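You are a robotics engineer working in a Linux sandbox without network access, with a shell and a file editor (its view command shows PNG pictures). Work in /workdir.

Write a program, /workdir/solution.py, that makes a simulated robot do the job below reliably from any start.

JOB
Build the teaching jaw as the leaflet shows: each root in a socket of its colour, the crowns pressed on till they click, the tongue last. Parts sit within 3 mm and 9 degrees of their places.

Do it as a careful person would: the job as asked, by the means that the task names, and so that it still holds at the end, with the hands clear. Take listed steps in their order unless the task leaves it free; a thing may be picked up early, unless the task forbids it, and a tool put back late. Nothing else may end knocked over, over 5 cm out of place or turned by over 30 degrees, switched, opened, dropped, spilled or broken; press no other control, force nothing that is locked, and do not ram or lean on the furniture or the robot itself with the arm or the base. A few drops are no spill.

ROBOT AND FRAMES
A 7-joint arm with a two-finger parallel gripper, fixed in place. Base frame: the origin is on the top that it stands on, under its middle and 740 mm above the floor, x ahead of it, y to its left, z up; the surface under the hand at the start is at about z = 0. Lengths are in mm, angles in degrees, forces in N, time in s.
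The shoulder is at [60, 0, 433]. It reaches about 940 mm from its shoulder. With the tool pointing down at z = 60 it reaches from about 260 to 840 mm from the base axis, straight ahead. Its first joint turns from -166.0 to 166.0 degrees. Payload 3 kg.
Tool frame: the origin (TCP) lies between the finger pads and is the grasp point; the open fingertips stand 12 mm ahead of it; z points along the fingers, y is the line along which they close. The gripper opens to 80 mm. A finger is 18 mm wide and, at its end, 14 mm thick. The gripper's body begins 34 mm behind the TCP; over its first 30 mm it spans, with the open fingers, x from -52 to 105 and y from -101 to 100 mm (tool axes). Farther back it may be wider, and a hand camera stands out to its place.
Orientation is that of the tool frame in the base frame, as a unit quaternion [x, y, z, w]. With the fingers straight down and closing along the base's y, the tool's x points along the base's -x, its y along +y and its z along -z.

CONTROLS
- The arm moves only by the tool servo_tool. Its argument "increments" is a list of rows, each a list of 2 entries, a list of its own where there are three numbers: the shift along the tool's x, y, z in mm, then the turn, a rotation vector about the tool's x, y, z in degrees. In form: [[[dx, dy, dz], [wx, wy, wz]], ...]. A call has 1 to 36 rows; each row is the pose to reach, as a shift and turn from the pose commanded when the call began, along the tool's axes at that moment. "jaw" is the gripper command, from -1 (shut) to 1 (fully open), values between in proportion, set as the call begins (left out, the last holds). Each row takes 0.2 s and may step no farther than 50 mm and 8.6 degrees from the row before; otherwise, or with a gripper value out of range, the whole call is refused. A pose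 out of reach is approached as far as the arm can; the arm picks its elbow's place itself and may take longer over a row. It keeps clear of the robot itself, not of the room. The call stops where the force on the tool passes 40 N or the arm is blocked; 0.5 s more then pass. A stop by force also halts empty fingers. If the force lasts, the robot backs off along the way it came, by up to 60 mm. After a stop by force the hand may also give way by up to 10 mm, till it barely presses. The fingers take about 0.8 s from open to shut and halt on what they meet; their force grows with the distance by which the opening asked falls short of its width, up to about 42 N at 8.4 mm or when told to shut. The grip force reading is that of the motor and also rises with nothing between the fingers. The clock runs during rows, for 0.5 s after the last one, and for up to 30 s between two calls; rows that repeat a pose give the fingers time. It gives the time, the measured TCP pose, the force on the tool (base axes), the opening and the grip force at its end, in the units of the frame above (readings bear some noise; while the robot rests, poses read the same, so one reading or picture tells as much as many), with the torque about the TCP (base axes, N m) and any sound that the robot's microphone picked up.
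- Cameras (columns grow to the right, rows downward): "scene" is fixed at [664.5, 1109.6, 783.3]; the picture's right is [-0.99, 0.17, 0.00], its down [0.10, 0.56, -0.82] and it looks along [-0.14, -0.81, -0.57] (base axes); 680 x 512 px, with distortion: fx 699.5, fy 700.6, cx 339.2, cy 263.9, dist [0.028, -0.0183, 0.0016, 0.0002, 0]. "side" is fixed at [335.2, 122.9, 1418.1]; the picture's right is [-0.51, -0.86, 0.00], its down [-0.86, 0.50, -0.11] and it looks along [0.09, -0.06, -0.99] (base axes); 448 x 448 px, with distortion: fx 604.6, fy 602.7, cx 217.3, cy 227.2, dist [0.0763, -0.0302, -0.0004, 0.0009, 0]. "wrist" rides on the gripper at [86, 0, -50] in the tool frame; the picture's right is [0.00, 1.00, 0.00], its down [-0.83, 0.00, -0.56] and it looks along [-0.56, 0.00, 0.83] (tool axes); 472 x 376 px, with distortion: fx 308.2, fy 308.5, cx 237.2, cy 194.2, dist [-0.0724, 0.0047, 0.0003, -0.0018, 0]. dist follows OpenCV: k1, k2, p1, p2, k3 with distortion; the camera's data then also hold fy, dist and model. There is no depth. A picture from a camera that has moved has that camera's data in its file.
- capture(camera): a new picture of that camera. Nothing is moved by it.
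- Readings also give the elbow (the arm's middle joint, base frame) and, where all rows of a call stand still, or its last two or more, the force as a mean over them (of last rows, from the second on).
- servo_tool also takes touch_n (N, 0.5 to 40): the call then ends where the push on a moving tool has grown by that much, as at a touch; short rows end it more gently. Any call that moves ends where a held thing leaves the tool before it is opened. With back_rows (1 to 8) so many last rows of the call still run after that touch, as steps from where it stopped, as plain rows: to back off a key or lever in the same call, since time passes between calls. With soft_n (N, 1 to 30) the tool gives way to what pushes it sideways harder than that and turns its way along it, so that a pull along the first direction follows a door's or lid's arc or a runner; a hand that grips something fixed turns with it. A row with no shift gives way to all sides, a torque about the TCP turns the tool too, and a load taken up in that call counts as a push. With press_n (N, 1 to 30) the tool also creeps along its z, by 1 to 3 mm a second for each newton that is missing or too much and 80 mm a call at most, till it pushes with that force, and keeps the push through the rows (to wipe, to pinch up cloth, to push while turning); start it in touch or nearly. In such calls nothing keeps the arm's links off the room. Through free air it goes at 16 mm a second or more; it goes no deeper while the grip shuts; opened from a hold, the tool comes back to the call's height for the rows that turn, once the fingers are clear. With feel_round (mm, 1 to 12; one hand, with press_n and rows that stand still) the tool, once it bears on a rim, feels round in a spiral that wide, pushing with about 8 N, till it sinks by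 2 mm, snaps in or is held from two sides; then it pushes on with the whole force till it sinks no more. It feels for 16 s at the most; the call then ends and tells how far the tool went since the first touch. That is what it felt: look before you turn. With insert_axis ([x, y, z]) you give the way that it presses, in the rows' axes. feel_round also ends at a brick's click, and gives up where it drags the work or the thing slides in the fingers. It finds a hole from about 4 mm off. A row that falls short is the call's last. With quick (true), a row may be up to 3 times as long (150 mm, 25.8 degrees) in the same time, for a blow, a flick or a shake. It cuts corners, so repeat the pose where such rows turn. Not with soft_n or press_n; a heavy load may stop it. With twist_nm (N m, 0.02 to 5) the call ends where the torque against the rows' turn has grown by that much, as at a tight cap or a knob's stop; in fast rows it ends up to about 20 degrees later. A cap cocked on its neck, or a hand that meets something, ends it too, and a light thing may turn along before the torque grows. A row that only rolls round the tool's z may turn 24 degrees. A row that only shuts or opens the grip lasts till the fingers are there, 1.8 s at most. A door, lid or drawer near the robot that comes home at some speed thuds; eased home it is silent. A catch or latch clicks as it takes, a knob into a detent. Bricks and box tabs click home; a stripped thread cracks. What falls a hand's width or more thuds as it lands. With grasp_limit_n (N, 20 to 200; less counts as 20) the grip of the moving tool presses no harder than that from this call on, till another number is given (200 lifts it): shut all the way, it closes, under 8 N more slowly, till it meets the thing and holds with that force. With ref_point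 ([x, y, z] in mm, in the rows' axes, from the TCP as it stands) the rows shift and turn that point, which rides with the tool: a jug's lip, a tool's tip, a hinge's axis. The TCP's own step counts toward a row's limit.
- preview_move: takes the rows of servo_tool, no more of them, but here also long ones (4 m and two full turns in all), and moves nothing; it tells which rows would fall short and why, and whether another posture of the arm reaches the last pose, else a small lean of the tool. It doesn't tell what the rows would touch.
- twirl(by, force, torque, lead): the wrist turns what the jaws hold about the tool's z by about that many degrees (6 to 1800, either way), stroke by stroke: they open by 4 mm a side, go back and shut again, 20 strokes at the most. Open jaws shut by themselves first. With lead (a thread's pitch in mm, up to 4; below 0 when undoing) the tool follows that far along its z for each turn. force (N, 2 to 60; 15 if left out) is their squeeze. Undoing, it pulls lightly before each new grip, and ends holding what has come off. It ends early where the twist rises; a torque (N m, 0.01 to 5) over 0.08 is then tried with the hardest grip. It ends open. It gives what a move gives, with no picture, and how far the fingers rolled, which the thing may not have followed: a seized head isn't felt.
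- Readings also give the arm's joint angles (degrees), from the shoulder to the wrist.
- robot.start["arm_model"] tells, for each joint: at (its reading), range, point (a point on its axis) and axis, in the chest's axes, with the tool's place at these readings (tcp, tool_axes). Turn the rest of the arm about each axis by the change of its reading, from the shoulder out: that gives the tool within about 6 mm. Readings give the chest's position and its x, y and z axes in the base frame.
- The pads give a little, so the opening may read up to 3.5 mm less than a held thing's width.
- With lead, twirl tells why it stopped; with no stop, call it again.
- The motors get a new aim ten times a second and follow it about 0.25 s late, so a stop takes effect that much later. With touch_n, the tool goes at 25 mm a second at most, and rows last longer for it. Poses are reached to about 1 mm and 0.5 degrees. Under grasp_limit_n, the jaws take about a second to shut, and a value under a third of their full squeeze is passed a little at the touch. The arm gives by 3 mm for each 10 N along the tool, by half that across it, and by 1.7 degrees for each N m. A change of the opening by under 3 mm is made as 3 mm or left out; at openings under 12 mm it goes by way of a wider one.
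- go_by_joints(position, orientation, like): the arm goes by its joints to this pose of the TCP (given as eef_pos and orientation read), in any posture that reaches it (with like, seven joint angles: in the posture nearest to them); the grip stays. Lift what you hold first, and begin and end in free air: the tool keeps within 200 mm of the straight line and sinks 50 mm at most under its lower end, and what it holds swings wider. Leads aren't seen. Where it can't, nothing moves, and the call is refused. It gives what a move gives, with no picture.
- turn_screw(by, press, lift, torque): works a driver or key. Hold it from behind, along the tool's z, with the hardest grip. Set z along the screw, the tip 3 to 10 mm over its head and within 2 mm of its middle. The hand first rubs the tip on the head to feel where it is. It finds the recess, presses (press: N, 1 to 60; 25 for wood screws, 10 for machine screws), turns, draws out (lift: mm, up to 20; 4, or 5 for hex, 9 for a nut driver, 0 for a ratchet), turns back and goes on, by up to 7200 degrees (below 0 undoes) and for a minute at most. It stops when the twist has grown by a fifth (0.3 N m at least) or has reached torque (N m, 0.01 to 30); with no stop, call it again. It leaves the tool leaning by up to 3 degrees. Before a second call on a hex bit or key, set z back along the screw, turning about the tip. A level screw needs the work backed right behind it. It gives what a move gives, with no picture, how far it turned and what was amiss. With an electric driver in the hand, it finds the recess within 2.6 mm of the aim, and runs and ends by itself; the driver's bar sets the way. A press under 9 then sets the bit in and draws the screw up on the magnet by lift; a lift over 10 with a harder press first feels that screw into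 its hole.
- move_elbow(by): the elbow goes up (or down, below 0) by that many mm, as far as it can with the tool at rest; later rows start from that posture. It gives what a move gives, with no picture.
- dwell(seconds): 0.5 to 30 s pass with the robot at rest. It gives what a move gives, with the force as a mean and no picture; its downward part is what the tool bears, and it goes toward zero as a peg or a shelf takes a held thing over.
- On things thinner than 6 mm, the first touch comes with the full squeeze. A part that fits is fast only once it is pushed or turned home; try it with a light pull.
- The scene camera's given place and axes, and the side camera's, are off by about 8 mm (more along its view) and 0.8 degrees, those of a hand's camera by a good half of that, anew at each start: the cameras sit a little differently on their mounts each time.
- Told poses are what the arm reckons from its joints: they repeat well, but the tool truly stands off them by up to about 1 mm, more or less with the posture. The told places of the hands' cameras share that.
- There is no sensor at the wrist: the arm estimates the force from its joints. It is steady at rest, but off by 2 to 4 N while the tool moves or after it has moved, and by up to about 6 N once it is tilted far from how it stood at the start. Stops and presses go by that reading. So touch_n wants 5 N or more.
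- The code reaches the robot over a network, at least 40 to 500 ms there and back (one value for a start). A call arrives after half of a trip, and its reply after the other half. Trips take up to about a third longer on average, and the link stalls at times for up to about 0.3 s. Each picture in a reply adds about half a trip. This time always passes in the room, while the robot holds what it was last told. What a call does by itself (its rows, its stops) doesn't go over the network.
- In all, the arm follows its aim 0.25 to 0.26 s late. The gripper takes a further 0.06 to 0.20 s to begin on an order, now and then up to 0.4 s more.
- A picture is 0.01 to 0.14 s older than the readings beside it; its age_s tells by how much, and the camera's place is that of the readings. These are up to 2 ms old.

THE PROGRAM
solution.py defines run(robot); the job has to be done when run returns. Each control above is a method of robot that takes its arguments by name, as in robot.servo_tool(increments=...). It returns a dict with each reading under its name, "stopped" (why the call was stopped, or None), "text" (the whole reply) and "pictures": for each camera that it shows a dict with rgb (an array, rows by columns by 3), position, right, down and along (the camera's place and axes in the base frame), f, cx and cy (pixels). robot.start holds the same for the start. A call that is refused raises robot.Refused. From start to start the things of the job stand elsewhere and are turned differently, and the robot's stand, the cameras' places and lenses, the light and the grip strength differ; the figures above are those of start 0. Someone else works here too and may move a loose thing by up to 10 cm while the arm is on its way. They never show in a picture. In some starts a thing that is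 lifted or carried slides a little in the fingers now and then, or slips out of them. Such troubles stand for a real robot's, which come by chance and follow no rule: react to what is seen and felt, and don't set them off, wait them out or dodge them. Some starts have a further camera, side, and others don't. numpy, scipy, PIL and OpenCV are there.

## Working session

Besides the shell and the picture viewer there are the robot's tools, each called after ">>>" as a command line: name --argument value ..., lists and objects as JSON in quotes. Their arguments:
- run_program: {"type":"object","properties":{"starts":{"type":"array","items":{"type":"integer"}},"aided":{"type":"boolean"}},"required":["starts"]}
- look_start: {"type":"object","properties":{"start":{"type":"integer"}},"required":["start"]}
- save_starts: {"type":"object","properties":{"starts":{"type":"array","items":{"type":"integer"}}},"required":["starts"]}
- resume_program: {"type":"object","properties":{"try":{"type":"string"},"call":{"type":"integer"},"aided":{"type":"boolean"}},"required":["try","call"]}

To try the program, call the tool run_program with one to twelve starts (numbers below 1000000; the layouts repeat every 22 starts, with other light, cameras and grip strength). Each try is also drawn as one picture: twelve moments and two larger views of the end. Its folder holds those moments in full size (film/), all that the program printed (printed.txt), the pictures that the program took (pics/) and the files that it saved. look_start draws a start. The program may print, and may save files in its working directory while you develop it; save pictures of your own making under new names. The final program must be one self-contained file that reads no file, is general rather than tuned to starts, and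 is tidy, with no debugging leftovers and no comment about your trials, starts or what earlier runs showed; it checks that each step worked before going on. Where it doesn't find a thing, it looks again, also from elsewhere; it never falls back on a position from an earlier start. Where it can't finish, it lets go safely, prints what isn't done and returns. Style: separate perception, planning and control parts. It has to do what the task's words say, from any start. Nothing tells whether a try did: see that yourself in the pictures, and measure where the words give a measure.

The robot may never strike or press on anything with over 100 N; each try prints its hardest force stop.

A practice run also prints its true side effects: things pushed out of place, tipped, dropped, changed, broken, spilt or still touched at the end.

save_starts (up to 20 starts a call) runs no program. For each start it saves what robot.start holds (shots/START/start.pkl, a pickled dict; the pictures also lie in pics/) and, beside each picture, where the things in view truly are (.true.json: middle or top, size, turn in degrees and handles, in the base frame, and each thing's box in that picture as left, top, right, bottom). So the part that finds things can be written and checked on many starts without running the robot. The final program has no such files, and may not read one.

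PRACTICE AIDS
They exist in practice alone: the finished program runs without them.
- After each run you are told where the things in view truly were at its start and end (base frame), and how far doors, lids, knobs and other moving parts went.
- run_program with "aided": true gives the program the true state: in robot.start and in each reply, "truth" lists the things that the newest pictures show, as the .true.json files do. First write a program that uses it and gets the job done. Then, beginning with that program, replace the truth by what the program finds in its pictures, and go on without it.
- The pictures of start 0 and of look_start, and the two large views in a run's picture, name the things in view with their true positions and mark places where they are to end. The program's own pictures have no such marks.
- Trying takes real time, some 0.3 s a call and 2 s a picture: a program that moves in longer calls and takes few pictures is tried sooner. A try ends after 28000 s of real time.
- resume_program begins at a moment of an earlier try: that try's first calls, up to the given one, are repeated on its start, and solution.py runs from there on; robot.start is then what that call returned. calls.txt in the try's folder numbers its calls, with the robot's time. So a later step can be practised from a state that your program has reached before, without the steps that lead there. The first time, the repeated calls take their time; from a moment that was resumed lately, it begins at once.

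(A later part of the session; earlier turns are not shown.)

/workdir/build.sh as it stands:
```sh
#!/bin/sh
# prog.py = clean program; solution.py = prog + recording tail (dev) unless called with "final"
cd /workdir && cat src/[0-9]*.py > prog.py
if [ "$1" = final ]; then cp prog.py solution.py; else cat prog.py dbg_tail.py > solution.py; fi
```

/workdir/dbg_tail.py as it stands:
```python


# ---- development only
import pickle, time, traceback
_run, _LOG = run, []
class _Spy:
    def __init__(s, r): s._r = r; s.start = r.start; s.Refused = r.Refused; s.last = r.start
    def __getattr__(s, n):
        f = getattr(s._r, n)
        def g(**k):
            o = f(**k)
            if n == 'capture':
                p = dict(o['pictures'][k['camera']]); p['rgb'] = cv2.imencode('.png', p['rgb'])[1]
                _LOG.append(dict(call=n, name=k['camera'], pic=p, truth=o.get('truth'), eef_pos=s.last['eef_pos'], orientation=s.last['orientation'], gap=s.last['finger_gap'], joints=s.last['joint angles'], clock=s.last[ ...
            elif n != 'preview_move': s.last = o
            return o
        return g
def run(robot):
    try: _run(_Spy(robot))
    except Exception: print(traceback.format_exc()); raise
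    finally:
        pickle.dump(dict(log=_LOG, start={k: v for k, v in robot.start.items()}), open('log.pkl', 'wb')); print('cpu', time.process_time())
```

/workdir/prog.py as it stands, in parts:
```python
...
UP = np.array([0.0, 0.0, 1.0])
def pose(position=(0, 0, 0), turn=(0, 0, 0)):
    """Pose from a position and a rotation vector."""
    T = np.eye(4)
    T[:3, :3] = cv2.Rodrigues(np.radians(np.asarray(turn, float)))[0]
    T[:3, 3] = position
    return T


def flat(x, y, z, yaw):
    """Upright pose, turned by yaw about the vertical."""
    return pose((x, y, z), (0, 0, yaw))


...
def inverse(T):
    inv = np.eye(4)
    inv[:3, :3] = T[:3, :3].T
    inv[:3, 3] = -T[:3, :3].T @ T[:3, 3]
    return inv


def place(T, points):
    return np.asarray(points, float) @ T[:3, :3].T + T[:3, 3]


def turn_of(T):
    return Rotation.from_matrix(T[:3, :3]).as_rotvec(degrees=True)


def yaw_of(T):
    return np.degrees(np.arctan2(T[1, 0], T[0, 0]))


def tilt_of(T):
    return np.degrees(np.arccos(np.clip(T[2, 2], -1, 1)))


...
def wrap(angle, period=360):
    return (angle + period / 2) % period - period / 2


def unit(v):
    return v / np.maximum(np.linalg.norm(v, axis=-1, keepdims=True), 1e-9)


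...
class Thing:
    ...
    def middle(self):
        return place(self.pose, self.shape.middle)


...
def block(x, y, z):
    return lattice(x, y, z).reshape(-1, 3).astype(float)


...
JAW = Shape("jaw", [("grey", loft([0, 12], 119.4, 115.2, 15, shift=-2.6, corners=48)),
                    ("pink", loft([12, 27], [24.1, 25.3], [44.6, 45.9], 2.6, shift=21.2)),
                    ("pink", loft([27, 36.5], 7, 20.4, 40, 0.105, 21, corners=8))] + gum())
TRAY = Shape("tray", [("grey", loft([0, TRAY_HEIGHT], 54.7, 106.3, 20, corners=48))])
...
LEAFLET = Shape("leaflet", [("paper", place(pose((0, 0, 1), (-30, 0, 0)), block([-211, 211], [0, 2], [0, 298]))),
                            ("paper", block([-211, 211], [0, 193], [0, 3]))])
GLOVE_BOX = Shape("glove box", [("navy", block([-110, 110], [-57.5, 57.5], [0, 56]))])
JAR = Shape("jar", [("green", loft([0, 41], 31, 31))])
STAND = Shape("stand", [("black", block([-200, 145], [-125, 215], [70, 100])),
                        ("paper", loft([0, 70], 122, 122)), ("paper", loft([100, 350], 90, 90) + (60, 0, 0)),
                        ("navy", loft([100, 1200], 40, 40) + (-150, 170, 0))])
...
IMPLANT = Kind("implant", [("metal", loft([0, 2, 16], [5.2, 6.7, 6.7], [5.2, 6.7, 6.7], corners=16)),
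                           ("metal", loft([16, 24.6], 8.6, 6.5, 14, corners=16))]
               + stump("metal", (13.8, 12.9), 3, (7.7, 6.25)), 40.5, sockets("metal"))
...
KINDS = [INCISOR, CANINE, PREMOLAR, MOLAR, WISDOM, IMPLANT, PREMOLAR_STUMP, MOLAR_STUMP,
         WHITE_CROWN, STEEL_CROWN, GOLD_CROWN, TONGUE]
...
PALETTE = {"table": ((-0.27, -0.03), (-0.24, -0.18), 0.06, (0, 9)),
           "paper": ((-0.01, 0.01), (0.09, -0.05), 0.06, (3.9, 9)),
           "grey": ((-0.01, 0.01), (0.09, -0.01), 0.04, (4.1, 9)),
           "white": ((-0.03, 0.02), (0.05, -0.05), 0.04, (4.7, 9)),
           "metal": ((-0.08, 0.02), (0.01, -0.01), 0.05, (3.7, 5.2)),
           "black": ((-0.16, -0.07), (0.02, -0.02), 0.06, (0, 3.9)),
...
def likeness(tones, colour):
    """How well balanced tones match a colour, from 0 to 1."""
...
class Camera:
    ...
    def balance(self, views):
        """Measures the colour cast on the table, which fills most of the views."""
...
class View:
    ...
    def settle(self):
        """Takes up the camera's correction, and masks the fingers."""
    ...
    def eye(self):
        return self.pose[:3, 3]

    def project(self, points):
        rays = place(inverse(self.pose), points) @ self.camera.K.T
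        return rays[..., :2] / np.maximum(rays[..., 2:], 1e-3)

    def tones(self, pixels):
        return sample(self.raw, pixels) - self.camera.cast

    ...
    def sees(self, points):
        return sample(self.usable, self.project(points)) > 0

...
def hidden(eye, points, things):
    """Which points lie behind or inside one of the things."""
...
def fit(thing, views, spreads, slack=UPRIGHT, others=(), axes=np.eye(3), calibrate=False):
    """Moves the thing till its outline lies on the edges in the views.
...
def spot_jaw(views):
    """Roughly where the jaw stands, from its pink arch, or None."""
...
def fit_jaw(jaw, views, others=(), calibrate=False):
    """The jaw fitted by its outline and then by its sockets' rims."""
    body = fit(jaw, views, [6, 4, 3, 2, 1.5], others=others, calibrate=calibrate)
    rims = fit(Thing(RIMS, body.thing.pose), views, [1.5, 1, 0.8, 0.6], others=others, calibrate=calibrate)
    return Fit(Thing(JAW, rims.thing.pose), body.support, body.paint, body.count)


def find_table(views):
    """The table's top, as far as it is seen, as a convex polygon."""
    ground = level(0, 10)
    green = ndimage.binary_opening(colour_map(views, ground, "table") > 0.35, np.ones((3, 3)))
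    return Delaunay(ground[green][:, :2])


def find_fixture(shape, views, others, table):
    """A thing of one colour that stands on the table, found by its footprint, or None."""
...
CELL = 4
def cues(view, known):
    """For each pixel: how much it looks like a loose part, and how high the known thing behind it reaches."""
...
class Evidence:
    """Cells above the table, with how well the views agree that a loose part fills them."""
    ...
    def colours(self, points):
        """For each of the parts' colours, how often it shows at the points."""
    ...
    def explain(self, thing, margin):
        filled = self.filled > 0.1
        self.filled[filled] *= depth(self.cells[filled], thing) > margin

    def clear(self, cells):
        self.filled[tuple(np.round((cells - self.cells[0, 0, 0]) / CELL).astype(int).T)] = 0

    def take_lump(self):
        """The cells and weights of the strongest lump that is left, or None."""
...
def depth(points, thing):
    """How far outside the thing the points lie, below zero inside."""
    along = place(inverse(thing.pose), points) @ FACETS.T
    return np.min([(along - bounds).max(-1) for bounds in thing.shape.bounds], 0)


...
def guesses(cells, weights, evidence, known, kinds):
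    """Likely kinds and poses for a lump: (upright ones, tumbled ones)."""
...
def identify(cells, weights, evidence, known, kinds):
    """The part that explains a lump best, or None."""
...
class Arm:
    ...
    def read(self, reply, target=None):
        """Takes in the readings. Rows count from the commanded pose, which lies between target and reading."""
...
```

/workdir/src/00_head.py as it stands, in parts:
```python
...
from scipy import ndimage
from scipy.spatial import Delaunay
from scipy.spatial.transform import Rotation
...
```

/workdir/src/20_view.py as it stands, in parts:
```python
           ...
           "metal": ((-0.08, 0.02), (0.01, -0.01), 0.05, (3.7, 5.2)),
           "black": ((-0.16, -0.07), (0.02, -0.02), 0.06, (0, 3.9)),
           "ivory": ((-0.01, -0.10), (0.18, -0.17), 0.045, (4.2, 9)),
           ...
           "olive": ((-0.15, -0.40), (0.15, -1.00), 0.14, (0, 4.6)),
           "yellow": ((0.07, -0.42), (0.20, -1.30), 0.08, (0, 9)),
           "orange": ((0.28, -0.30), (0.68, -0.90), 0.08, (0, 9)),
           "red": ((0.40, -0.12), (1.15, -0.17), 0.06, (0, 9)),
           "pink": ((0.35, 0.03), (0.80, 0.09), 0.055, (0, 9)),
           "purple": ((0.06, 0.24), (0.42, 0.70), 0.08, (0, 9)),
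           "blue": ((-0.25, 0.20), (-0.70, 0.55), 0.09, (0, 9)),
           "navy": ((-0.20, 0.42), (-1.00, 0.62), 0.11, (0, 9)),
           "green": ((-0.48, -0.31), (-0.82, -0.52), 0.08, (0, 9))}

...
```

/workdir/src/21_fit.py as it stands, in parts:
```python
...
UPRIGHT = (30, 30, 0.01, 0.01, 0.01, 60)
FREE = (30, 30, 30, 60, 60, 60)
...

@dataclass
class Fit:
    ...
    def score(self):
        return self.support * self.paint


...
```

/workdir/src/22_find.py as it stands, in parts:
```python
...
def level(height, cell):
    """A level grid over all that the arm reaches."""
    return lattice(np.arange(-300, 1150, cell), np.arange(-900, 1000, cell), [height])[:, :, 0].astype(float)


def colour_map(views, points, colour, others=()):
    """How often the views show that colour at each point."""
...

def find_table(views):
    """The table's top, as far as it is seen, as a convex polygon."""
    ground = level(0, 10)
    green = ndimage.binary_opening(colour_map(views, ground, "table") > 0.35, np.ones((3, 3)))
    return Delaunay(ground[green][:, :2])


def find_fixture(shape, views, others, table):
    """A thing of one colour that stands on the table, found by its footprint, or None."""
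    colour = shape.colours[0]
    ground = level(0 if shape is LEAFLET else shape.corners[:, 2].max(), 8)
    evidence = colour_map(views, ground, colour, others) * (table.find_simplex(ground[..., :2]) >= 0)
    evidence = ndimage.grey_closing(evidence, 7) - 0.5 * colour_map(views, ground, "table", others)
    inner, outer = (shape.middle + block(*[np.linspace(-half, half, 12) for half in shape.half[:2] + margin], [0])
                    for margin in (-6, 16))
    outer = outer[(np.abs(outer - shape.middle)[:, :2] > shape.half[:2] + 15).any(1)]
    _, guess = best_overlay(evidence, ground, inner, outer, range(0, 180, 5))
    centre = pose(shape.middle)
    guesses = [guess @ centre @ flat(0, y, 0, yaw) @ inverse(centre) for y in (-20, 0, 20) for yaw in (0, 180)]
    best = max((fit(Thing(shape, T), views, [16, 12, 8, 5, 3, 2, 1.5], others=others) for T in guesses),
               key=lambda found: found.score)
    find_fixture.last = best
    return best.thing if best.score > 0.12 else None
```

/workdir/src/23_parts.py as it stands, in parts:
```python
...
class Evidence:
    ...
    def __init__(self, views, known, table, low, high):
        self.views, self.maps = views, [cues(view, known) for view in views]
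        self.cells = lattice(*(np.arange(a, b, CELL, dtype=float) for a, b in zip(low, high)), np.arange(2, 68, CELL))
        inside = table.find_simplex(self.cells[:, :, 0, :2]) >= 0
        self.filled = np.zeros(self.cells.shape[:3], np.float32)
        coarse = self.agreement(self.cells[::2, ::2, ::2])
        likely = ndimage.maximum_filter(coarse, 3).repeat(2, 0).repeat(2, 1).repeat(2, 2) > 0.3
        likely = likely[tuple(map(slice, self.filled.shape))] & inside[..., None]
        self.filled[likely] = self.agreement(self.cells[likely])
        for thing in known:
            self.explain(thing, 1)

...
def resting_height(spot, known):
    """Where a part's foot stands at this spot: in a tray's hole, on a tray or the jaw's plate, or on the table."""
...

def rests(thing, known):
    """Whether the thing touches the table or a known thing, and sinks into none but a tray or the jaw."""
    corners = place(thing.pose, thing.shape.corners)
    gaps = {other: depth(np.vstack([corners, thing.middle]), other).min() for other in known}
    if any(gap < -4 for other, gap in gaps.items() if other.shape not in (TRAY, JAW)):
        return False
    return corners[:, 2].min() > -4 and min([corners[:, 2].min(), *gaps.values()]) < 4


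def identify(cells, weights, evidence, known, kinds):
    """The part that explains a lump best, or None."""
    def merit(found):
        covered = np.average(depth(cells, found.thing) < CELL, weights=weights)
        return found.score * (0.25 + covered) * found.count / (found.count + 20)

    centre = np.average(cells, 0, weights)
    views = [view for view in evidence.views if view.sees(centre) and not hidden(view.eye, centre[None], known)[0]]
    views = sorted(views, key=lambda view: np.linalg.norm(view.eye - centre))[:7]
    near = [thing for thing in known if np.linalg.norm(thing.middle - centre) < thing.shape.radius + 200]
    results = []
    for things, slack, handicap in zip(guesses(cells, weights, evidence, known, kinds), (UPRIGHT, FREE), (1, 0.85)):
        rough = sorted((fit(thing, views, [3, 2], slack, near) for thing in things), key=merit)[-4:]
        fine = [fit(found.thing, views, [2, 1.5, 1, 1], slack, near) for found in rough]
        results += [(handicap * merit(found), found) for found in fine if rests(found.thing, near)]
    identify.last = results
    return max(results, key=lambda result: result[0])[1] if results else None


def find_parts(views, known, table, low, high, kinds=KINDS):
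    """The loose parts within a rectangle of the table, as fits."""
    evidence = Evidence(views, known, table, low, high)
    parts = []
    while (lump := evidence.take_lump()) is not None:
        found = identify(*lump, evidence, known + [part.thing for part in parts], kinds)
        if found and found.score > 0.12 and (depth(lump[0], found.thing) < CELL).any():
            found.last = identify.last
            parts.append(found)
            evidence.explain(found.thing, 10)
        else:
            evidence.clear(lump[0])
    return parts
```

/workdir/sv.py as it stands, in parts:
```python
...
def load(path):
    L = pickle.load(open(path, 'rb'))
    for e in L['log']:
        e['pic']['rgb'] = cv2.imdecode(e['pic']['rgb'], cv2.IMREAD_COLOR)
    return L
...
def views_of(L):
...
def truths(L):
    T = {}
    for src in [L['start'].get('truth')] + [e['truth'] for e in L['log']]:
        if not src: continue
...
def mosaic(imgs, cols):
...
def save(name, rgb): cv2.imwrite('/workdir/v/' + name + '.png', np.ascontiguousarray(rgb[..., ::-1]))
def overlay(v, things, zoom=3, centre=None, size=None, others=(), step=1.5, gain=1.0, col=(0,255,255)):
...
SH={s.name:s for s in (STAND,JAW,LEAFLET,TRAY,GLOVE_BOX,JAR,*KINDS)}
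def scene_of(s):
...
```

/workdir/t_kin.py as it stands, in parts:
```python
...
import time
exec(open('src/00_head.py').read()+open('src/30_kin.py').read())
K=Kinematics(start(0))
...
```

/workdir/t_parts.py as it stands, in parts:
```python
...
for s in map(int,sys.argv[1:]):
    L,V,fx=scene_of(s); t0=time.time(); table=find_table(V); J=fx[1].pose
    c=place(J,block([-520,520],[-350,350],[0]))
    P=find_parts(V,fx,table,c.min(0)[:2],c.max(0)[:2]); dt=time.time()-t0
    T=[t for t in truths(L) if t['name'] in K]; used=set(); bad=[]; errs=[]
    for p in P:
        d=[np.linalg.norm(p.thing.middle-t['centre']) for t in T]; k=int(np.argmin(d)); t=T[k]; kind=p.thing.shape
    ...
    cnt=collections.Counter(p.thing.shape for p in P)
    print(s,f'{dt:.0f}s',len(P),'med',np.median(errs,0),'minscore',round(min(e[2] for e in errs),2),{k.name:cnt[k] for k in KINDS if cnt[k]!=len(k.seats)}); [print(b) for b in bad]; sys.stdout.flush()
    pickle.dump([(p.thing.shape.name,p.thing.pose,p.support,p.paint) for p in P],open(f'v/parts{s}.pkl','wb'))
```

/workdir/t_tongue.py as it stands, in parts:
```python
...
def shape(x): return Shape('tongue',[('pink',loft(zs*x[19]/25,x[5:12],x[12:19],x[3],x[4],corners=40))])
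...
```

View /workdir/start0/pics/000_scene.png

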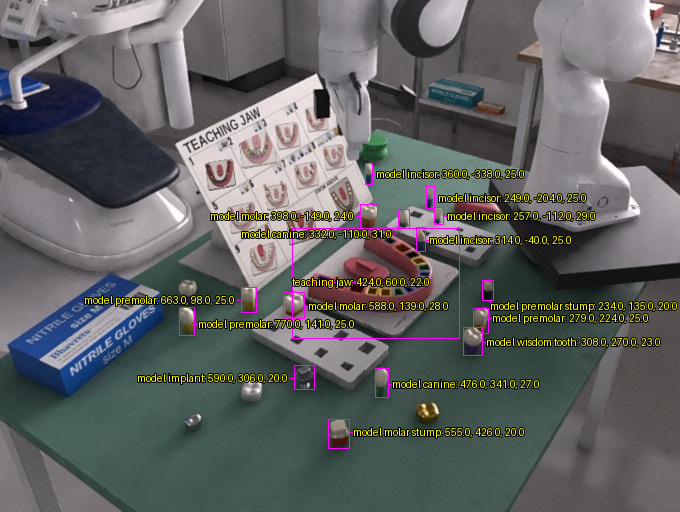

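```bash
cd /workdir && cat > t_cal.py <<'E'
from sv import *
import collections
K={'model '+k.name:k for k in KINDS}
def full(s):
    L=load(f'runs/012_start{s}/log.pkl'); V=views_of(L); S,C=V[:-6],V[-6:]
    V[0].camera.balance(S); st=Thing(STAND,np.eye(4))
    jaw=fit_jaw(spot_jaw(S),S,calibrate=True).thing
    c0=V[0].camera.correction.copy()
    for v in V: v.settle()
    r=fit_jaw(jaw,V,calibrate=True); jaw=r.thing
    for v in V: v.settle()
    c=V[0].camera.correction
    table=find_table(S); fx=[st,jaw]
    for sh in (LEAFLET,TRAY,TRAY,GLOVE_BOX,JAR):
        t=find_fixture(sh,S,fx,table)
        if t: fx.append(t)
    tj=[t for t in truths(L) if 'jaw' in t['name']][0]
    print(s,len(V),'c0',c0[:3,3],turn_of(c0),'c',c[:3,3],turn_of(c),'jaw err',place(inverse(jaw.pose),tj['centre']),round(wrap(yaw_of(jaw.pose)-tj['yaw']),2),len(fx))
    pickle.dump(([(t.shape.name,t.pose) for t in fx],c),open(f'v/fix12_{s}.pkl','wb'))
for s in map(int,sys.argv[1:]): full(s)
E
export OMP_NUM_THREADS=1; ./build.sh; (python t_cal.py 0 5 6 7 9 > v/a.txt &  python t_cal.py 12 14 20 21 > v/b.txt; wait); cat v/a.txt v/b.txt
```

```text
0 26 c0 [ 4.47  4.32 -4.17] [ 0.47 -0.15  0.44] c [ 3.86  5.34 -4.79] [ 0.6  -0.07  0.44] jaw err [-0.88 -1.97 22.  ] -0.41 7
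5 26 c0 [-1.14  1.12 -4.67] [0.39 0.14 0.46] c [-0.95  2.18 -5.12] [0.51 0.14 0.43] jaw err [ 0.26 -1.53 22.  ] 0.4 7
6 26 c0 [ 1.51 -5.35  2.45] [-0.55 -0.21  0.34] c [ 2.31 -3.39  2.08] [-0.32 -0.28  0.36] jaw err [-0.4  -2.93 22.  ] 0.16 7
7 26 c0 [ 5.29 -1.87 11.43] [ 0.01 -0.03 -0.41] c [ 5.25 -0.83 11.44] [ 0.12  0.   -0.42] jaw err [ 0.29 -2.67 22.  ] 0.17 7
9 26 c0 [ 0.58 -0.31  1.74] [-0.09  0.32 -0.42] c [1.07 0.99 1.31] [ 0.05  0.27 -0.5 ] jaw err [-0.89 -2.54 22.  ] 0.03 7
12 26 c0 [-0.99 -0.51  4.78] [-0.39  0.13 -0.17] c [-1.92  2.1   3.64] [-0.1   0.24 -0.23] jaw err [ 0.19 -2.02 22.  ] 0.18 7
14 26 c0 [ 3.69 -5.47 10.91] [0.12 0.16 0.29] c [ 3.2  -4.82 10.28] [0.21 0.21 0.33] jaw err [ 0.27 -2.15 22.  ] 0.01 7
20 25 c0 [-5.87 -1.12 12.58] [ 0.37 -0.36 -0.36] c [-5.73 -1.19 12.34] [ 0.36 -0.36 -0.38] jaw err [-0.08 -1.51 22.  ] 0.36 7
21 26 c0 [ 1.75 -1.9  12.97] [ 0.19  0.2  -0.12] c [ 1.73 -1.16 12.8 ] [ 0.26  0.21 -0.21] jaw err [ 0.04 -1.28 22.  ] -0.05 7
```

```bash
cd /workdir && python - <<'E'
import re
p='src/22_find.py'; s=open(p).read()
s=s.replace('''def find_table(views):
    """The table's top, as far as it is seen, as a convex polygon."""
    ground = level(0, 10)
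    green = ndimage.binary_opening(colour_map(views, ground, "table") > 0.35, np.ones((3, 3)))
    return Delaunay(ground[green][:, :2])
''','''class Table:
    """The table's top, as far as it is seen, as a convex polygon."""

    def __init__(self, views):
        ground = level(0, 10)
        green = ndimage.binary_opening(colour_map(views, ground, "table") > 0.35, np.ones((3, 3)))
        self.sides = ConvexHull(ground[green][:, :2]).equations

    def margin(self, points):
        """How far inside its edge the points lie."""
        return -(points[..., :2] @ self.sides[:, :2].T + self.sides[:, 2]).max(-1)
''')
s=s.replace('(table.find_simplex(ground[..., :2]) >= 0)','(table.margin(ground) > 0)').replace('    find_fixture.last = best\n','')
open(p,'w').write(s)
p='src/00_head.py'; s=open(p).read(); s=s.replace('import Delaunay','import ConvexHull'); open(p,'w').write(s)
p='src/23_parts.py'; s=open(p).read()
s=s.replace('table.find_simplex(self.cells[:, :, 0, :2]) >= 0','table.margin(self.cells[:, :, 0]) > 15')
open(p,'w').write(s)
p='sv.py'; s=open(p).read()
s+='''
def scene12(s):
    L=load(f'/workdir/runs/012_start{s}/log.pkl'); V=views_of(L); V[0].camera.balance(V[:-6]); fx,c=pickle.load(open(f'/workdir/v/fix12_{s}.pkl','rb')); V[0].camera.correction=c
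    for v in V: v.settle()
    return L,V,[Thing(SH[n],T) for n,T in fx]
def scene(s): return scene12(s) if s in (0,5,6,7,9,12,14,20,21) else scene_of(s)
'''
open(p,'w').write(s)
p='t_parts.py'; s=open(p).read(); s=s.replace('scene_of(s)','scene(s)').replace('find_table(V)','Table(V)'); open(p,'w').write(s)
E
export OMP_NUM_THREADS=1; ./build.sh; (python t_parts.py 0 5 6 7 > v/a.txt &  python t_parts.py 12 14 20 21 > v/b.txt; wait); cat v/a.txt v/b.txt
```

```text
0 54s 18 med [1.33 0.87 0.38] minscore 0.21 {'incisor': 3, 'canine': 1}
  MISS model incisor [257.0, -112.0, 29.0] tilt0
  MISS model canine [332.0, -110.0, 31.0] tilt0
5 51s 22 med [1.13 1.05 0.37] minscore 0.25 {'steel crown': 3}
  EXTRA steel crown@[741. 242.   9.] tilt3 sup0.52 p0.86 n236
  EXTRA steel crown@[  99. -108.   56.] tilt162 sup0.38 p0.70 n40
  EXTRA steel crown@[999. 270.  46.] tilt67 sup0.47 p0.33 n21
6 58s 24 med [1.35 2.21 0.35] minscore 0.22 {'molar': 1, 'implant': 0, 'white crown': 3, 'steel crown': 5}
  BAD premolar@[756. 326.  22.] tilt1 sup0.49 p0.80 n394 true model premolar d3.5 yawerr6 tilt0
  EXTRA white crown@[837.  95.   9.] tilt0 sup0.46 p0.70 n309
  EXTRA steel crown@[582. 368.   8.] tilt3 sup0.49 p0.88 n193
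  EXTRA white crown@[799.  64.   9.] tilt0 sup0.27 p0.94 n46
  EXTRA white crown@[804.  48.  37.] tilt81 sup0.25 p0.92 n43
  EXTRA steel crown@[  75. -358.   14.] tilt156 sup0.37 p0.75 n31
  EXTRA steel crown@[-100. -120.   58.] tilt97 sup0.61 p0.82 n14
  EXTRA steel crown@[ -96. -107.   10.] tilt0 sup0.27 p0.84 n7
  EXTRA steel crown@[828. 103.  22.] tilt162 sup0.26 p0.77 n93
  MISS model molar [365.0, -148.0, 28.0] tilt0
  MISS model implant [688.0, 197.0, 24.0] tilt0
7 67s 27 med [1.57 5.57 0.24] minscore 0.15 {'incisor': 2, 'canine': 1, 'implant': 3, 'steel crown': 9}
  BAD wisdom tooth@[686. 366.  22.] tilt0 sup0.33 p0.71 n419 true model wisdom tooth d1.4 yawerr-89 tilt0
  BAD molar@[750. 311.  22.] tilt2 sup0.36 p0.81 n500 true model molar d2.5 yawerr-90 tilt0
  BAD premolar@[857.  69.  24.] tilt0 sup0.32 p0.81 n209 true model premolar d1.8 yawerr14 tilt0
  BAD molar@[ 335. -221.   22.] tilt5 sup0.34 p0.71 n476 true model molar d2.4 yawerr-90 tilt0
  EXTRA steel crown@[834. 203.   8.] tilt1 sup0.36 p0.74 n243
  EXTRA steel crown@[ 110. -383.   10.] tilt0 sup0.15 p0.86 n37
  EXTRA steel crown@[ 242. -515.   10.] tilt0 sup0.18 p0.90 n24
  EXTRA steel crown@[  74. -114.   38.] tilt89 sup0.26 p0.90 n44
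  EXTRA steel crown@[  26. -129.   10.] tilt0 sup0.31 p0.77 n11
  EXTRA implant@[ 105. -103.   44.] tilt93 sup0.22 p0.82 n30
  EXTRA steel crown@[141. -88.  55.] tilt39 sup0.38 p0.66 n50
  EXTRA steel crown@[130. -75.  40.] tilt63 sup0.31 p0.83 n50
  EXTRA steel crown@[148. 177.  55.] tilt68 sup0.27 p0.48 n72
  EXTRA steel crown@[279. -97.  10.] tilt0 sup0.16 p0.89 n70
  EXTRA implant@[ 128. -110.   53.] tilt80 sup0.36 p0.87 n23
  MISS model incisor [255.0, -38.0, 29.0] tilt0
  MISS model incisor [291.0, -75.0, 29.0] tilt0
  MISS model canine [403.0, -110.0, 31.0] tilt0
12 56s 21 med [1.27 2.7  0.28] minscore 0.22 {'incisor': 3, 'molar': 1, 'premolar stump': 0, 'steel crown': 5}
  EXTRA steel crown@[680. 354.   8.] tilt4 sup0.45 p0.96 n238
  EXTRA steel crown@[134. 205.  54.] tilt20 sup0.39 p0.56 n29
  EXTRA steel crown@[743. 637.  10.] tilt0 sup0.25 p0.81 n30
  EXTRA steel crown@[141. 228.  68.] tilt118 sup0.21 p0.76 n40
  EXTRA steel crown@[ 110. -125.   55.] tilt49 sup0.28 p0.69 n43
  MISS model incisor [276.0, 19.0, 27.0] tilt32
  MISS model molar [349.0, -120.0, 28.0] tilt0
  MISS model premolar stump [348.0, -45.0, 24.0] tilt0
14 58s 19 med [1.13 1.6  0.31] minscore 0.17 {'incisor': 3, 'canine': 0, 'implant': 0, 'white crown': 2, 'steel crown': 3}
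  EXTRA white crown@[605. 428.   7.] tilt2 sup0.54 p0.74 n428
  BAD steel crown@[421. 339.  11.] tilt43 sup0.20 p0.85 n193 true model implant d2.3 yawerr-5 tilt74
  EXTRA steel crown@[730. 301.   8.] tilt2 sup0.48 p0.85 n240
  EXTRA white crown@[316. -82.  13.] tilt102 sup0.29 p0.96 n61
  EXTRA steel crown@[ 296. -103.   11.] tilt1 sup0.39 p0.95 n66
  MISS model canine [591.0, 294.0, 31.0] tilt0
  MISS model incisor [257.0, -41.0, 29.0] tilt0
  MISS model canine [332.0, -40.0, 31.0] tilt0
20 69s 23 med [2.06 1.84 0.37] minscore 0.23 {'white crown': 2, 'steel crown': 3}
  EXTRA white crown@[726. 344.   9.] tilt0 sup0.59 p0.82 n459
  BAD canine@[321.  46.   7.] tilt84 sup0.52 p0.68 n438 true model canine d1.1 yawerr-12 tilt84
  EXTRA steel crown@[788. 313.   8.] tilt1 sup0.47 p0.86 n217
  EXTRA steel crown@[725. 346.  23.] tilt106 sup0.20 p0.72 n133
  EXTRA white crown@[278. -93.  12.] tilt95 sup0.31 p0.67 n73
  EXTRA steel crown@[506. 279.  11.] tilt6 sup0.27 p0.93 n139
21 54s 27 med [1.39 3.51 0.25] minscore 0.16 {'molar stump': 0, 'white crown': 5, 'steel crown': 5}
  EXTRA white crown@[810. 228.   9.] tilt0 sup0.38 p0.69 n421
  BAD incisor@[222. -34.  21.] tilt2 sup0.35 p0.71 n196 true model incisor d3.8 yawerr5 tilt0
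  EXTRA steel crown@[629. 475.   7.] tilt4 sup0.39 p0.90 n216
  EXTRA white crown@[948. 101.  59.] tilt78 sup0.38 p0.71 n54
  EXTRA white crown@[927.  82.  61.] tilt59 sup0.23 p0.83 n44
  EXTRA steel crown@[ 91. -98.  42.] tilt33 sup0.47 p0.87 n11
  EXTRA steel crown@[ 34. 225.  65.] tilt63 sup0.38 p0.86 n15
  EXTRA white crown@[932. 113.  71.] tilt41 sup0.34 p0.71 n38
  EXTRA steel crown@[815. 145.  35.] tilt98 sup0.34 p0.50 n20
  EXTRA white crown@[805. 114.  57.] tilt81 sup0.16 p0.81 n43
  EXTRA steel crown@[201. -18.  10.] tilt0 sup0.20 p0.91 n28
  MISS model molar stump [551.0, 330.0, 24.0] tilt0
```

```bash
cd /workdir && cat > t_cue.py <<'E'
from sv import *
s=int(sys.argv[1]); c=np.array(list(map(float,sys.argv[2:5]))); L,V,fx=scene(s)
vs=sorted([v for v in V if v.sees(c)],key=lambda v:np.linalg.norm(v.eye-c))[:6]
ims=[]
for v in vs:
    ims.append(overlay(v,[],2,c,130,gain=1.2))
for v in vs:
    m=cues(v,fx); rgb=v.rgb; v.rgb=np.dstack([m[...,0]*255,m[...,0]*255,(m[...,1].clip(0,60))*4]).astype(np.uint8); ims.append(overlay(v,[],2,c,130)); v.rgb=rgb
save('a',mosaic(ims,len(vs)))
E
python t_cue.py 14 295 -41 25
```

```text
(no output)
```

View /workdir/v/a.png

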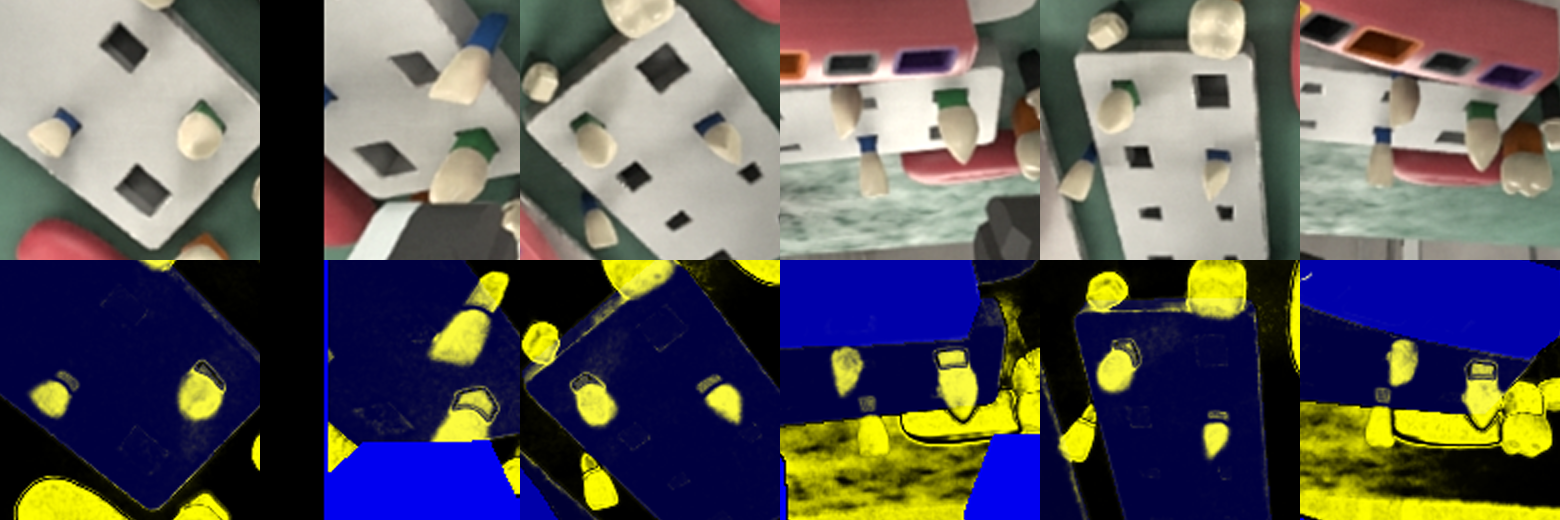

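```bash
cd /workdir && cat > t_dbg.py <<'E'
from sv import *
s=int(sys.argv[1]); c=np.array(list(map(float,sys.argv[2:4]))); R=float(sys.argv[4]); L,V,fx=scene(s)
ev=Evidence(V,fx,Table(V),c-R,c+R); parts=[]
while (lump:=ev.take_lump()) is not None:
    cells,w=lump; print('lump',len(cells),np.average(cells,0,w),cells.min(0),cells.max(0))
    g=guesses(cells,w,ev,fx,KINDS); print('   guesses',[sorted({t.shape.name for t in x}) for x in g])
    f=identify(cells,w,ev,fx+[p.thing for p in parts],KINDS)
    for m,r in sorted(identify.last,key=lambda r:-r[0])[:3]: print('    ',round(m,3),r.thing.shape.name,r.thing.middle,round(tilt_of(r.thing.pose)),round(r.support,2),round(r.paint,2),r.count)
    if f and f.score>0.12 and (depth(cells,f.thing)<CELL).any(): parts.append(f); ev.explain(f.thing,10)
    else: ev.clear(cells)
E
python t_dbg.py 14 295 -41 70
```

```text
lump 212 [ 242.46 -107.08   12.86] [ 225. -111.    2.] [281. -91.  30.]
   guesses [['tongue'], ['steel crown', 'tongue']]
     0.09 tongue [ 252.24 -109.58   12.65] 0 0.15 0.52 462
     0.075 tongue [ 250.67 -107.83   12.65] 0 0.13 0.5 449
     0.056 tongue [ 241.81 -112.23   12.65] 0 0.1 0.48 509
lump 429 [332.49 -38.84  40.39] [321. -71.  18.] [345.  13.  66.]
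   guesses [['implant', 'steel crown', 'white crown'], ['implant', 'steel crown', 'white crown']]
     0.028 steel crown [315.57 -26.22  26.  ] 0 0.13 0.84 223
     0.025 implant [321.01 -27.54  35.25] 0 0.1 0.62 317
     0.024 white crown [324.37 -19.87  25.1 ] 0 0.09 0.74 385
lump 406 [ 328.8  -104.29   29.55] [ 305. -111.    2.] [349. -83.  66.]
   guesses [['implant', 'molar', 'premolar stump', 'steel crown', 'white crown'], ['implant', 'molar', 'premolar stump', 'steel crown', 'white crown']]
     0.164 molar [ 323.1  -122.96   21.48] 0 0.38 0.76 499
     0.164 molar [ 323.25 -123.19   23.25] 0 0.33 0.76 498
     0.155 molar [ 323.34 -122.9    23.25] 0 0.31 0.75 501
lump 186 [258.43 -43.04  41.08] [249. -59.  22.] [273. -27.  62.]
   guesses [['implant', 'steel crown', 'white crown'], ['implant', 'steel crown', 'white crown']]
     0.036 implant [265.35 -31.38  35.25] 0 0.08 0.62 312
     0.033 implant [265.69 -30.77  35.25] 0 0.08 0.63 309
     0.032 implant [266.68 -31.44  35.25] 0 0.08 0.64 310
lump 118 [317.36  21.64  25.33] [309.  13.   2.] [325.  25.  46.]
   guesses [['implant', 'incisor', 'premolar stump', 'steel crown', 'white crown'], ['implant', 'incisor', 'premolar stump', 'steel crown', 'white crown']]
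     0.284 incisor [318.18  26.3   24.85] 0 0.39 0.63 373
     0.283 incisor [318.15  26.27  24.85] 0 0.39 0.63 372
     0.276 incisor [317.97  25.8   23.72] 1 0.43 0.65 364
lump 67 [359.75 -77.27  25.92] [357. -95.  10.] [361. -63.  42.]
   guesses [['implant', 'premolar stump', 'steel crown'], ['implant', 'premolar stump', 'steel crown', 'white crown']]
     0.342 premolar stump [365.58 -73.95  19.25] 0 0.42 0.77 333
     0.341 premolar stump [365.59 -73.95  19.25] 0 0.42 0.77 333
     0.273 premolar stump [364.84 -74.13  17.65] 3 0.41 0.77 334
lump 139 [336.49 -96.96  41.75] [ 321. -111.   10.] [349. -83.  66.]
   guesses [['implant', 'molar', 'premolar stump', 'steel crown', 'white crown'], ['implant', 'molar', 'premolar stump', 'steel crown', 'white crown']]
     0.059 steel crown [ 336.89 -103.19   51.47] 37 0.2 0.51 177
     0.041 steel crown [ 329.55 -106.15   48.48] 36 0.19 0.48 182
     0.037 white crown [329.78 -94.43  46.9 ] 59 0.15 0.34 302
lump 11 [319.83 -96.92   4.4 ] [ 313. -103.    2.] [329. -87.  10.]
   guesses [['steel crown'], ['implant', 'molar', 'premolar stump', 'steel crown', 'white crown']]
     0.156 steel crown [308.58 -93.23   9.8 ] 30 0.28 0.97 46
     0.045 white crown [313.24 -82.57  12.57] 109 0.3 0.95 58
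     0.043 steel crown [319.39 -94.63  10.  ] 0 0.13 0.35 60
```

```bash
cd /workdir && cat > t_col3.py <<'E'
from sv import *
import collections
K={'model '+k.name:k for k in KINDS}
D=collections.defaultdict(list)
for s in range(22):
    L,V,fx=scene(s)
    parts=[]
    for t in truths(L):
        if t['name'] in K and t['tilt']<3:
            k=K[t['name']]; c=np.array(t['centre'],float); z=c[2]-k.middle[2]; z=4 if z>2.2 else 0
            parts.append(fit(Thing(k,flat(c[0],c[1],z,t['yaw'])),V,[2,1.5,1],others=fx).thing)
    for p in parts:
        col=p.shape.colours[0]; hx,hy=np.abs(p.shape.pieces[0][:,:2]).max(0)
        if p.shape is IMPLANT: continue
        for n,pts in (((1,0,0),block([hx+.3],[-hy/2,0,hy/2],[16,19])),((-1,0,0),block([-hx-.3],[-hy/2,0,hy/2],[16,19])),((0,1,0),block([-hx/2,0,hx/2],[hy+.3],[16,19])),((0,-1,0),block([-hx/2,0,hx/2],[-hy-.3],[16,19]))):
            W=place(p.pose,pts); N=p.pose[:3,:3]@np.array(n,float)
            for v in V:
                if unit(v.eye-W[0])@N<0.45 or not v.sees(W).all() or np.linalg.norm(v.eye-W[0])>520: continue
                ok=~hidden(v.eye,W+N*1.5,parts+fx)
                if ok.all(): D[col,p.pose[2,3]>2].append(np.median(v.tones(v.project(W)),0))
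pickle.dump(D,open('v/col3.pkl','wb'))
img=np.full((900,1100,3),255,np.uint8)
px=lambda r,b:(int(480+r*400),int(330-b*400))
C=dict(blue=(0,0,255),green=(0,160,0),yellow=(200,200,0),orange=(255,130,0),purple=(160,0,200),red=(255,0,0),black=(0,0,0))
for (c,tray),v in D.items():
    v=np.array(v); print(c,tray,len(v),np.percentile(v,[10,50,90],axis=0).T.round(2).tolist(),likeness(v,c).mean().round(2))
    for t in v: cv2.circle(img,px(t[1],t[2]),3 if tray else 1,C[c],1)
for c,(a,b,tol,_) in PALETTE.items(): cv2.line(img,px(*a),px(*b),(120,120,120),2); cv2.putText(img,c,px(*b),0,.45,(0,0,0))
save('a',img)
E
python t_col3.py
```

```text
blue False 294 [[3.72, 4.0, 4.48], [-0.53, -0.42, -0.24], [0.26, 0.37, 0.46]] 0.83
green False 147 [[3.77, 4.01, 4.46], [-0.69, -0.59, -0.43], [-0.47, -0.42, -0.34]] 0.83
yellow False 248 [[4.02, 4.31, 4.69], [0.09, 0.14, 0.19], [-1.04, -0.78, -0.53]] 0.93
red False 79 [[3.77, 4.08, 4.48], [0.33, 0.62, 0.84], [-0.19, -0.13, -0.11]] 0.76
orange False 120 [[3.98, 4.36, 4.67], [0.17, 0.38, 0.52], [-0.65, -0.45, -0.25]] 0.8
purple False 91 [[3.85, 4.3, 4.62], [0.01, 0.12, 0.27], [0.07, 0.25, 0.48]] 0.65
blue True 80 [[3.77, 3.97, 4.47], [-0.34, -0.21, -0.08], [0.2, 0.34, 0.42]] 0.32
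green True 46 [[3.79, 3.94, 4.26], [-0.57, -0.43, -0.27], [-0.4, -0.35, -0.26]] 0.57
black False 88 [[3.25, 3.59, 4.35], [-0.14, -0.05, 0.04], [-0.13, -0.09, -0.02]] 0.58
orange True 55 [[3.95, 4.27, 4.78], [0.24, 0.36, 0.53], [-0.51, -0.3, -0.19]] 0.53
black True 20 [[3.47, 3.61, 3.81], [0.02, 0.04, 0.09], [-0.07, -0.04, 0.01]] 0.73
yellow True 35 [[3.96, 4.22, 4.44], [0.12, 0.17, 0.21], [-0.79, -0.58, -0.41]] 0.63
red True 11 [[3.84, 3.93, 4.42], [0.32, 0.57, 0.85], [-0.1, -0.07, -0.06]] 0.49
```

View /workdir/v/a.png

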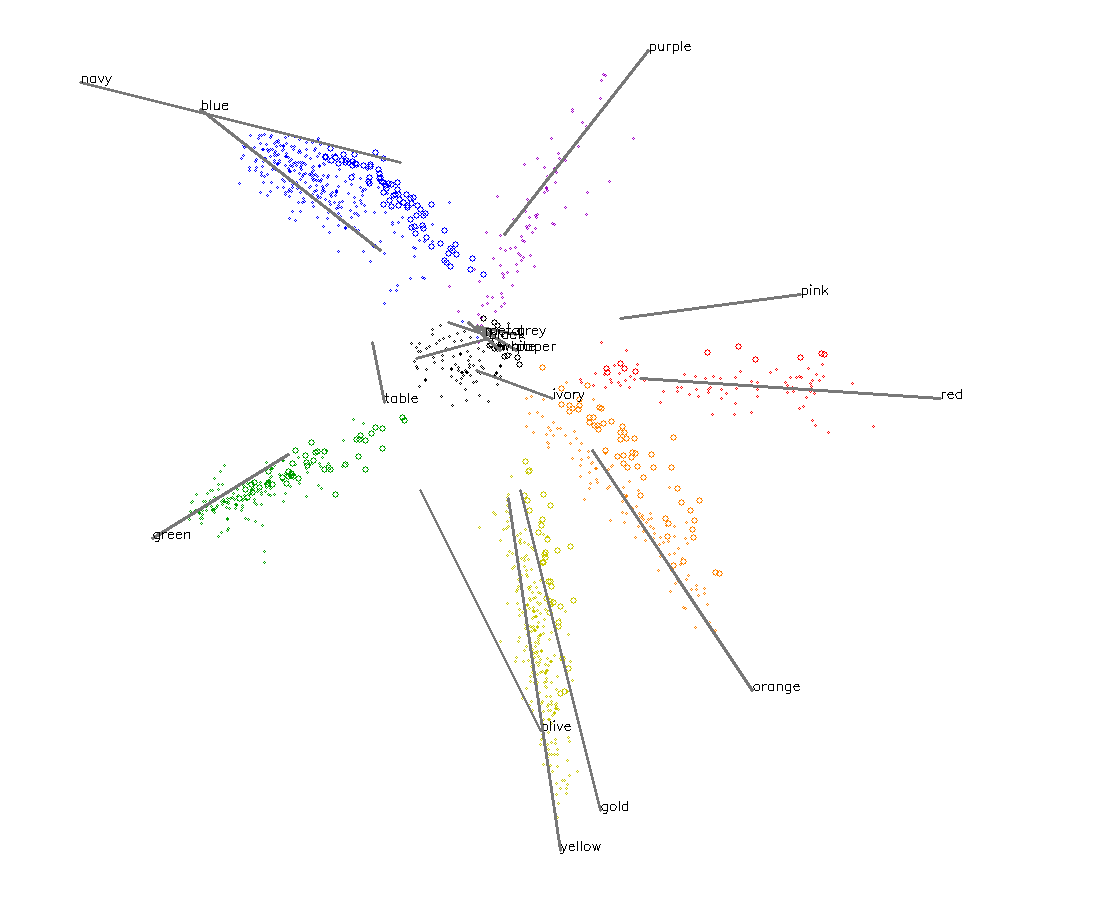

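```bash
cd /workdir && python - <<'E'
p='src/20_view.py'; s=open(p).read()
for a,b in [('"black": ((-0.16, -0.07), (0.02, -0.02), 0.06, (0, 3.9))','"black": ((-0.14, -0.08), (0.05, -0.03), 0.06, (0, 3.9))'),
('"yellow": ((0.07, -0.42), (0.20, -1.30), 0.08','"yellow": ((0.11, -0.42), (0.22, -1.30), 0.08'),
('"orange": ((0.28, -0.30), (0.68, -0.90), 0.08','"orange": ((0.30, -0.28), (0.68, -0.85), 0.085'),
('"red": ((0.40, -0.12), (1.15, -0.17), 0.06','"red": ((0.38, -0.10), (1.15, -0.14), 0.06'),
('"purple": ((0.06, 0.24), (0.42, 0.70), 0.08','"purple": ((0.07, 0.21), (0.38, 0.68), 0.075'),
('"blue": ((-0.25, 0.20), (-0.70, 0.55), 0.09','"blue": ((-0.18, 0.27), (-0.60, 0.50), 0.10'),
('"green": ((-0.48, -0.31), (-0.82, -0.52), 0.08','"green": ((-0.39, -0.33), (-0.82, -0.52), 0.08')]:
    assert a in s; s=s.replace(a,b)
open(p,'w').write(s)
p='src/21_fit.py'; s=open(p).read()
s=s.replace('''        return self.support * self.paint
''','''        return self.support * self.paint * self.count / (self.count + 40)
''')
open(p,'w').write(s)
p='src/23_parts.py'; s=open(p).read()
a=s.index('def rests('); s=s[:a]+'''def rests(thing, known):
    """Whether the thing is borne by the table or a low fixture, and sinks into nothing but a tray or the jaw."""
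    corners = np.vstack([place(thing.pose, thing.shape.corners), thing.middle])
    if corners[:, 2].min() < -4 or any(depth(corners, other).min() < -4 for other in known
                                       if other.shape not in (TRAY, JAW)):
        return False
    return corners[:, 2].min() < 4 or any(depth(corners - 4 * UP, other).min() < 0 for other in known
                                          if other.shape in (TRAY, JAW, LEAFLET))


def stood(thing, known):
    """The thing set upright where it is."""
    return Thing(thing.shape, flat(*resting_height(thing.middle, known), yaw_of(thing.pose)))


def nearest_views(views, spot, known):
    views = [view for view in views if view.sees(spot) and not hidden(view.eye, spot[None], known)[0]]
    return sorted(views, key=lambda view: np.linalg.norm(view.eye - spot))[:7]


def around(spot, things, reach=200):
    return [thing for thing in things if np.linalg.norm(thing.middle - spot) < thing.shape.radius + reach]


def contest(upright, tumbled, views, known, merit):
    """Fits the guesses and gives the best that can rest there, or None; an upright one is preferred."""
    def refine(things, slack):
        rough = sorted((fit(thing, views, [3, 2], slack, known) for thing in things), key=merit)[-4:]
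        return [fit(found.thing, views, [2, 1.5, 1, 1], slack, known) for found in rough]

    free = refine(tumbled, FREE)
    upright = upright + [stood(found.thing, known) for found in free if tilt_of(found.thing.pose) < 12]
    results = [(merit(found), found) for found in refine(upright, UPRIGHT)]
    results += [(0.85 * merit(found), found) for found in free if tilt_of(found.thing.pose) > 6]
    results = [result for result in results if rests(result[1].thing, known)]
    return max(results, key=lambda result: result[0])[1] if results else None


def identify(cells, weights, evidence, known, kinds):
    """The part that explains a lump best, or None."""
    centre = np.average(cells, 0, weights)
    return contest(*guesses(cells, weights, evidence, known, kinds), nearest_views(evidence.views, centre, known),
                   around(centre, known),
                   lambda found: found.score * (0.25 + np.average(depth(cells, found.thing) < CELL, weights=weights)))


def find_parts(views, known, table, low, high, kinds=KINDS):
    """The loose parts within a rectangle of the table, as fits."""
    evidence = Evidence(views, known, table, low, high)
    parts = []
    while (lump := evidence.take_lump()) is not None:
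        found = identify(*lump, evidence, known + [part.thing for part in parts], kinds)
        if found and found.score > 0.11 and (depth(lump[0], found.thing) < CELL).any():
            parts.append(found)
            evidence.explain(found.thing, 10)
        else:
            evidence.clear(lump[0])
    return parts
'''
open(p,'w').write(s)
p='t_parts.py'; s=open(p).read()
s=s.replace("dt=time.time()-t0\n","dt=time.time()-t0\n    ALL=P; P=[p for k in KINDS for p in sorted([q for q in ALL if q.thing.shape is k],key=lambda q:-q.score)[:len(k.seats)]]\n")
s=s.replace("len(P),'med'","len(ALL),'dropped',[round(p.score,2) for p in ALL if p not in P],'med'")
open(p,'w').write(s)
E
sed -i 's/^@dataclass$/@dataclass(eq=False)/' src/21_fit.py
export OMP_NUM_THREADS=1; ./build.sh; (python t_parts.py 0 5 6 7 9 > v/a.txt &  python t_parts.py 12 14 20 21 > v/b.txt; wait); cat v/a.txt v/b.txt
```

```text
0 57s 20 dropped [] med [1.24 0.64 0.33] minscore 0.17 {}
5 56s 20 dropped [] med [1.03 1.43 0.29] minscore 0.24 {}
6 62s 20 dropped [np.float64(0.14)] med [1.34 1.49 0.28] minscore 0.15 {'implant': 0}
  MISS model implant [688.0, 197.0, 24.0] tilt0
7 71s 18 dropped [] med [1.05 2.52 0.2 ] minscore 0.11 {'incisor': 3, 'canine': 1}
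  BAD wisdom tooth@[686. 366.  22.] tilt0 sup0.33 p0.69 n419 true model wisdom tooth d1.4 yawerr-90 tilt0
  EXTRA steel crown@[834. 202.  10.] tilt0 sup0.32 p0.68 n246
  EXTRA gold crown@[807. 290.   9.] tilt0 sup0.29 p0.67 n474
  MISS model incisor [291.0, -75.0, 29.0] tilt0
  MISS model canine [403.0, -110.0, 31.0] tilt0
9 60s 20 dropped [] med [1.28 1.04 0.26] minscore 0.19 {}
12 57s 19 dropped [] med [1.06 1.81 0.22] minscore 0.12 {'premolar stump': 0}
  MISS model premolar stump [348.0, -45.0, 24.0] tilt0
14 65s 21 dropped [np.float64(0.13), np.float64(0.13)] med [1.08 1.69 0.27] minscore 0.13 {'implant': 0}
  MISS model implant [423.0, 340.0, 11.0] tilt74
20 78s 24 dropped [np.float64(0.11), np.float64(0.14), np.float64(0.15), np.float64(0.15)] med [1.43 1.35 0.31] minscore 0.13 {}
  BAD canine@[321.  46.   7.] tilt84 sup0.53 p0.74 n438 true model canine d1.1 yawerr-13 tilt84
21 57s 19 dropped [] med [1.23 2.12 0.21] minscore 0.12 {'molar stump': 0}
  MISS model molar stump [551.0, 330.0, 24.0] tilt0
```

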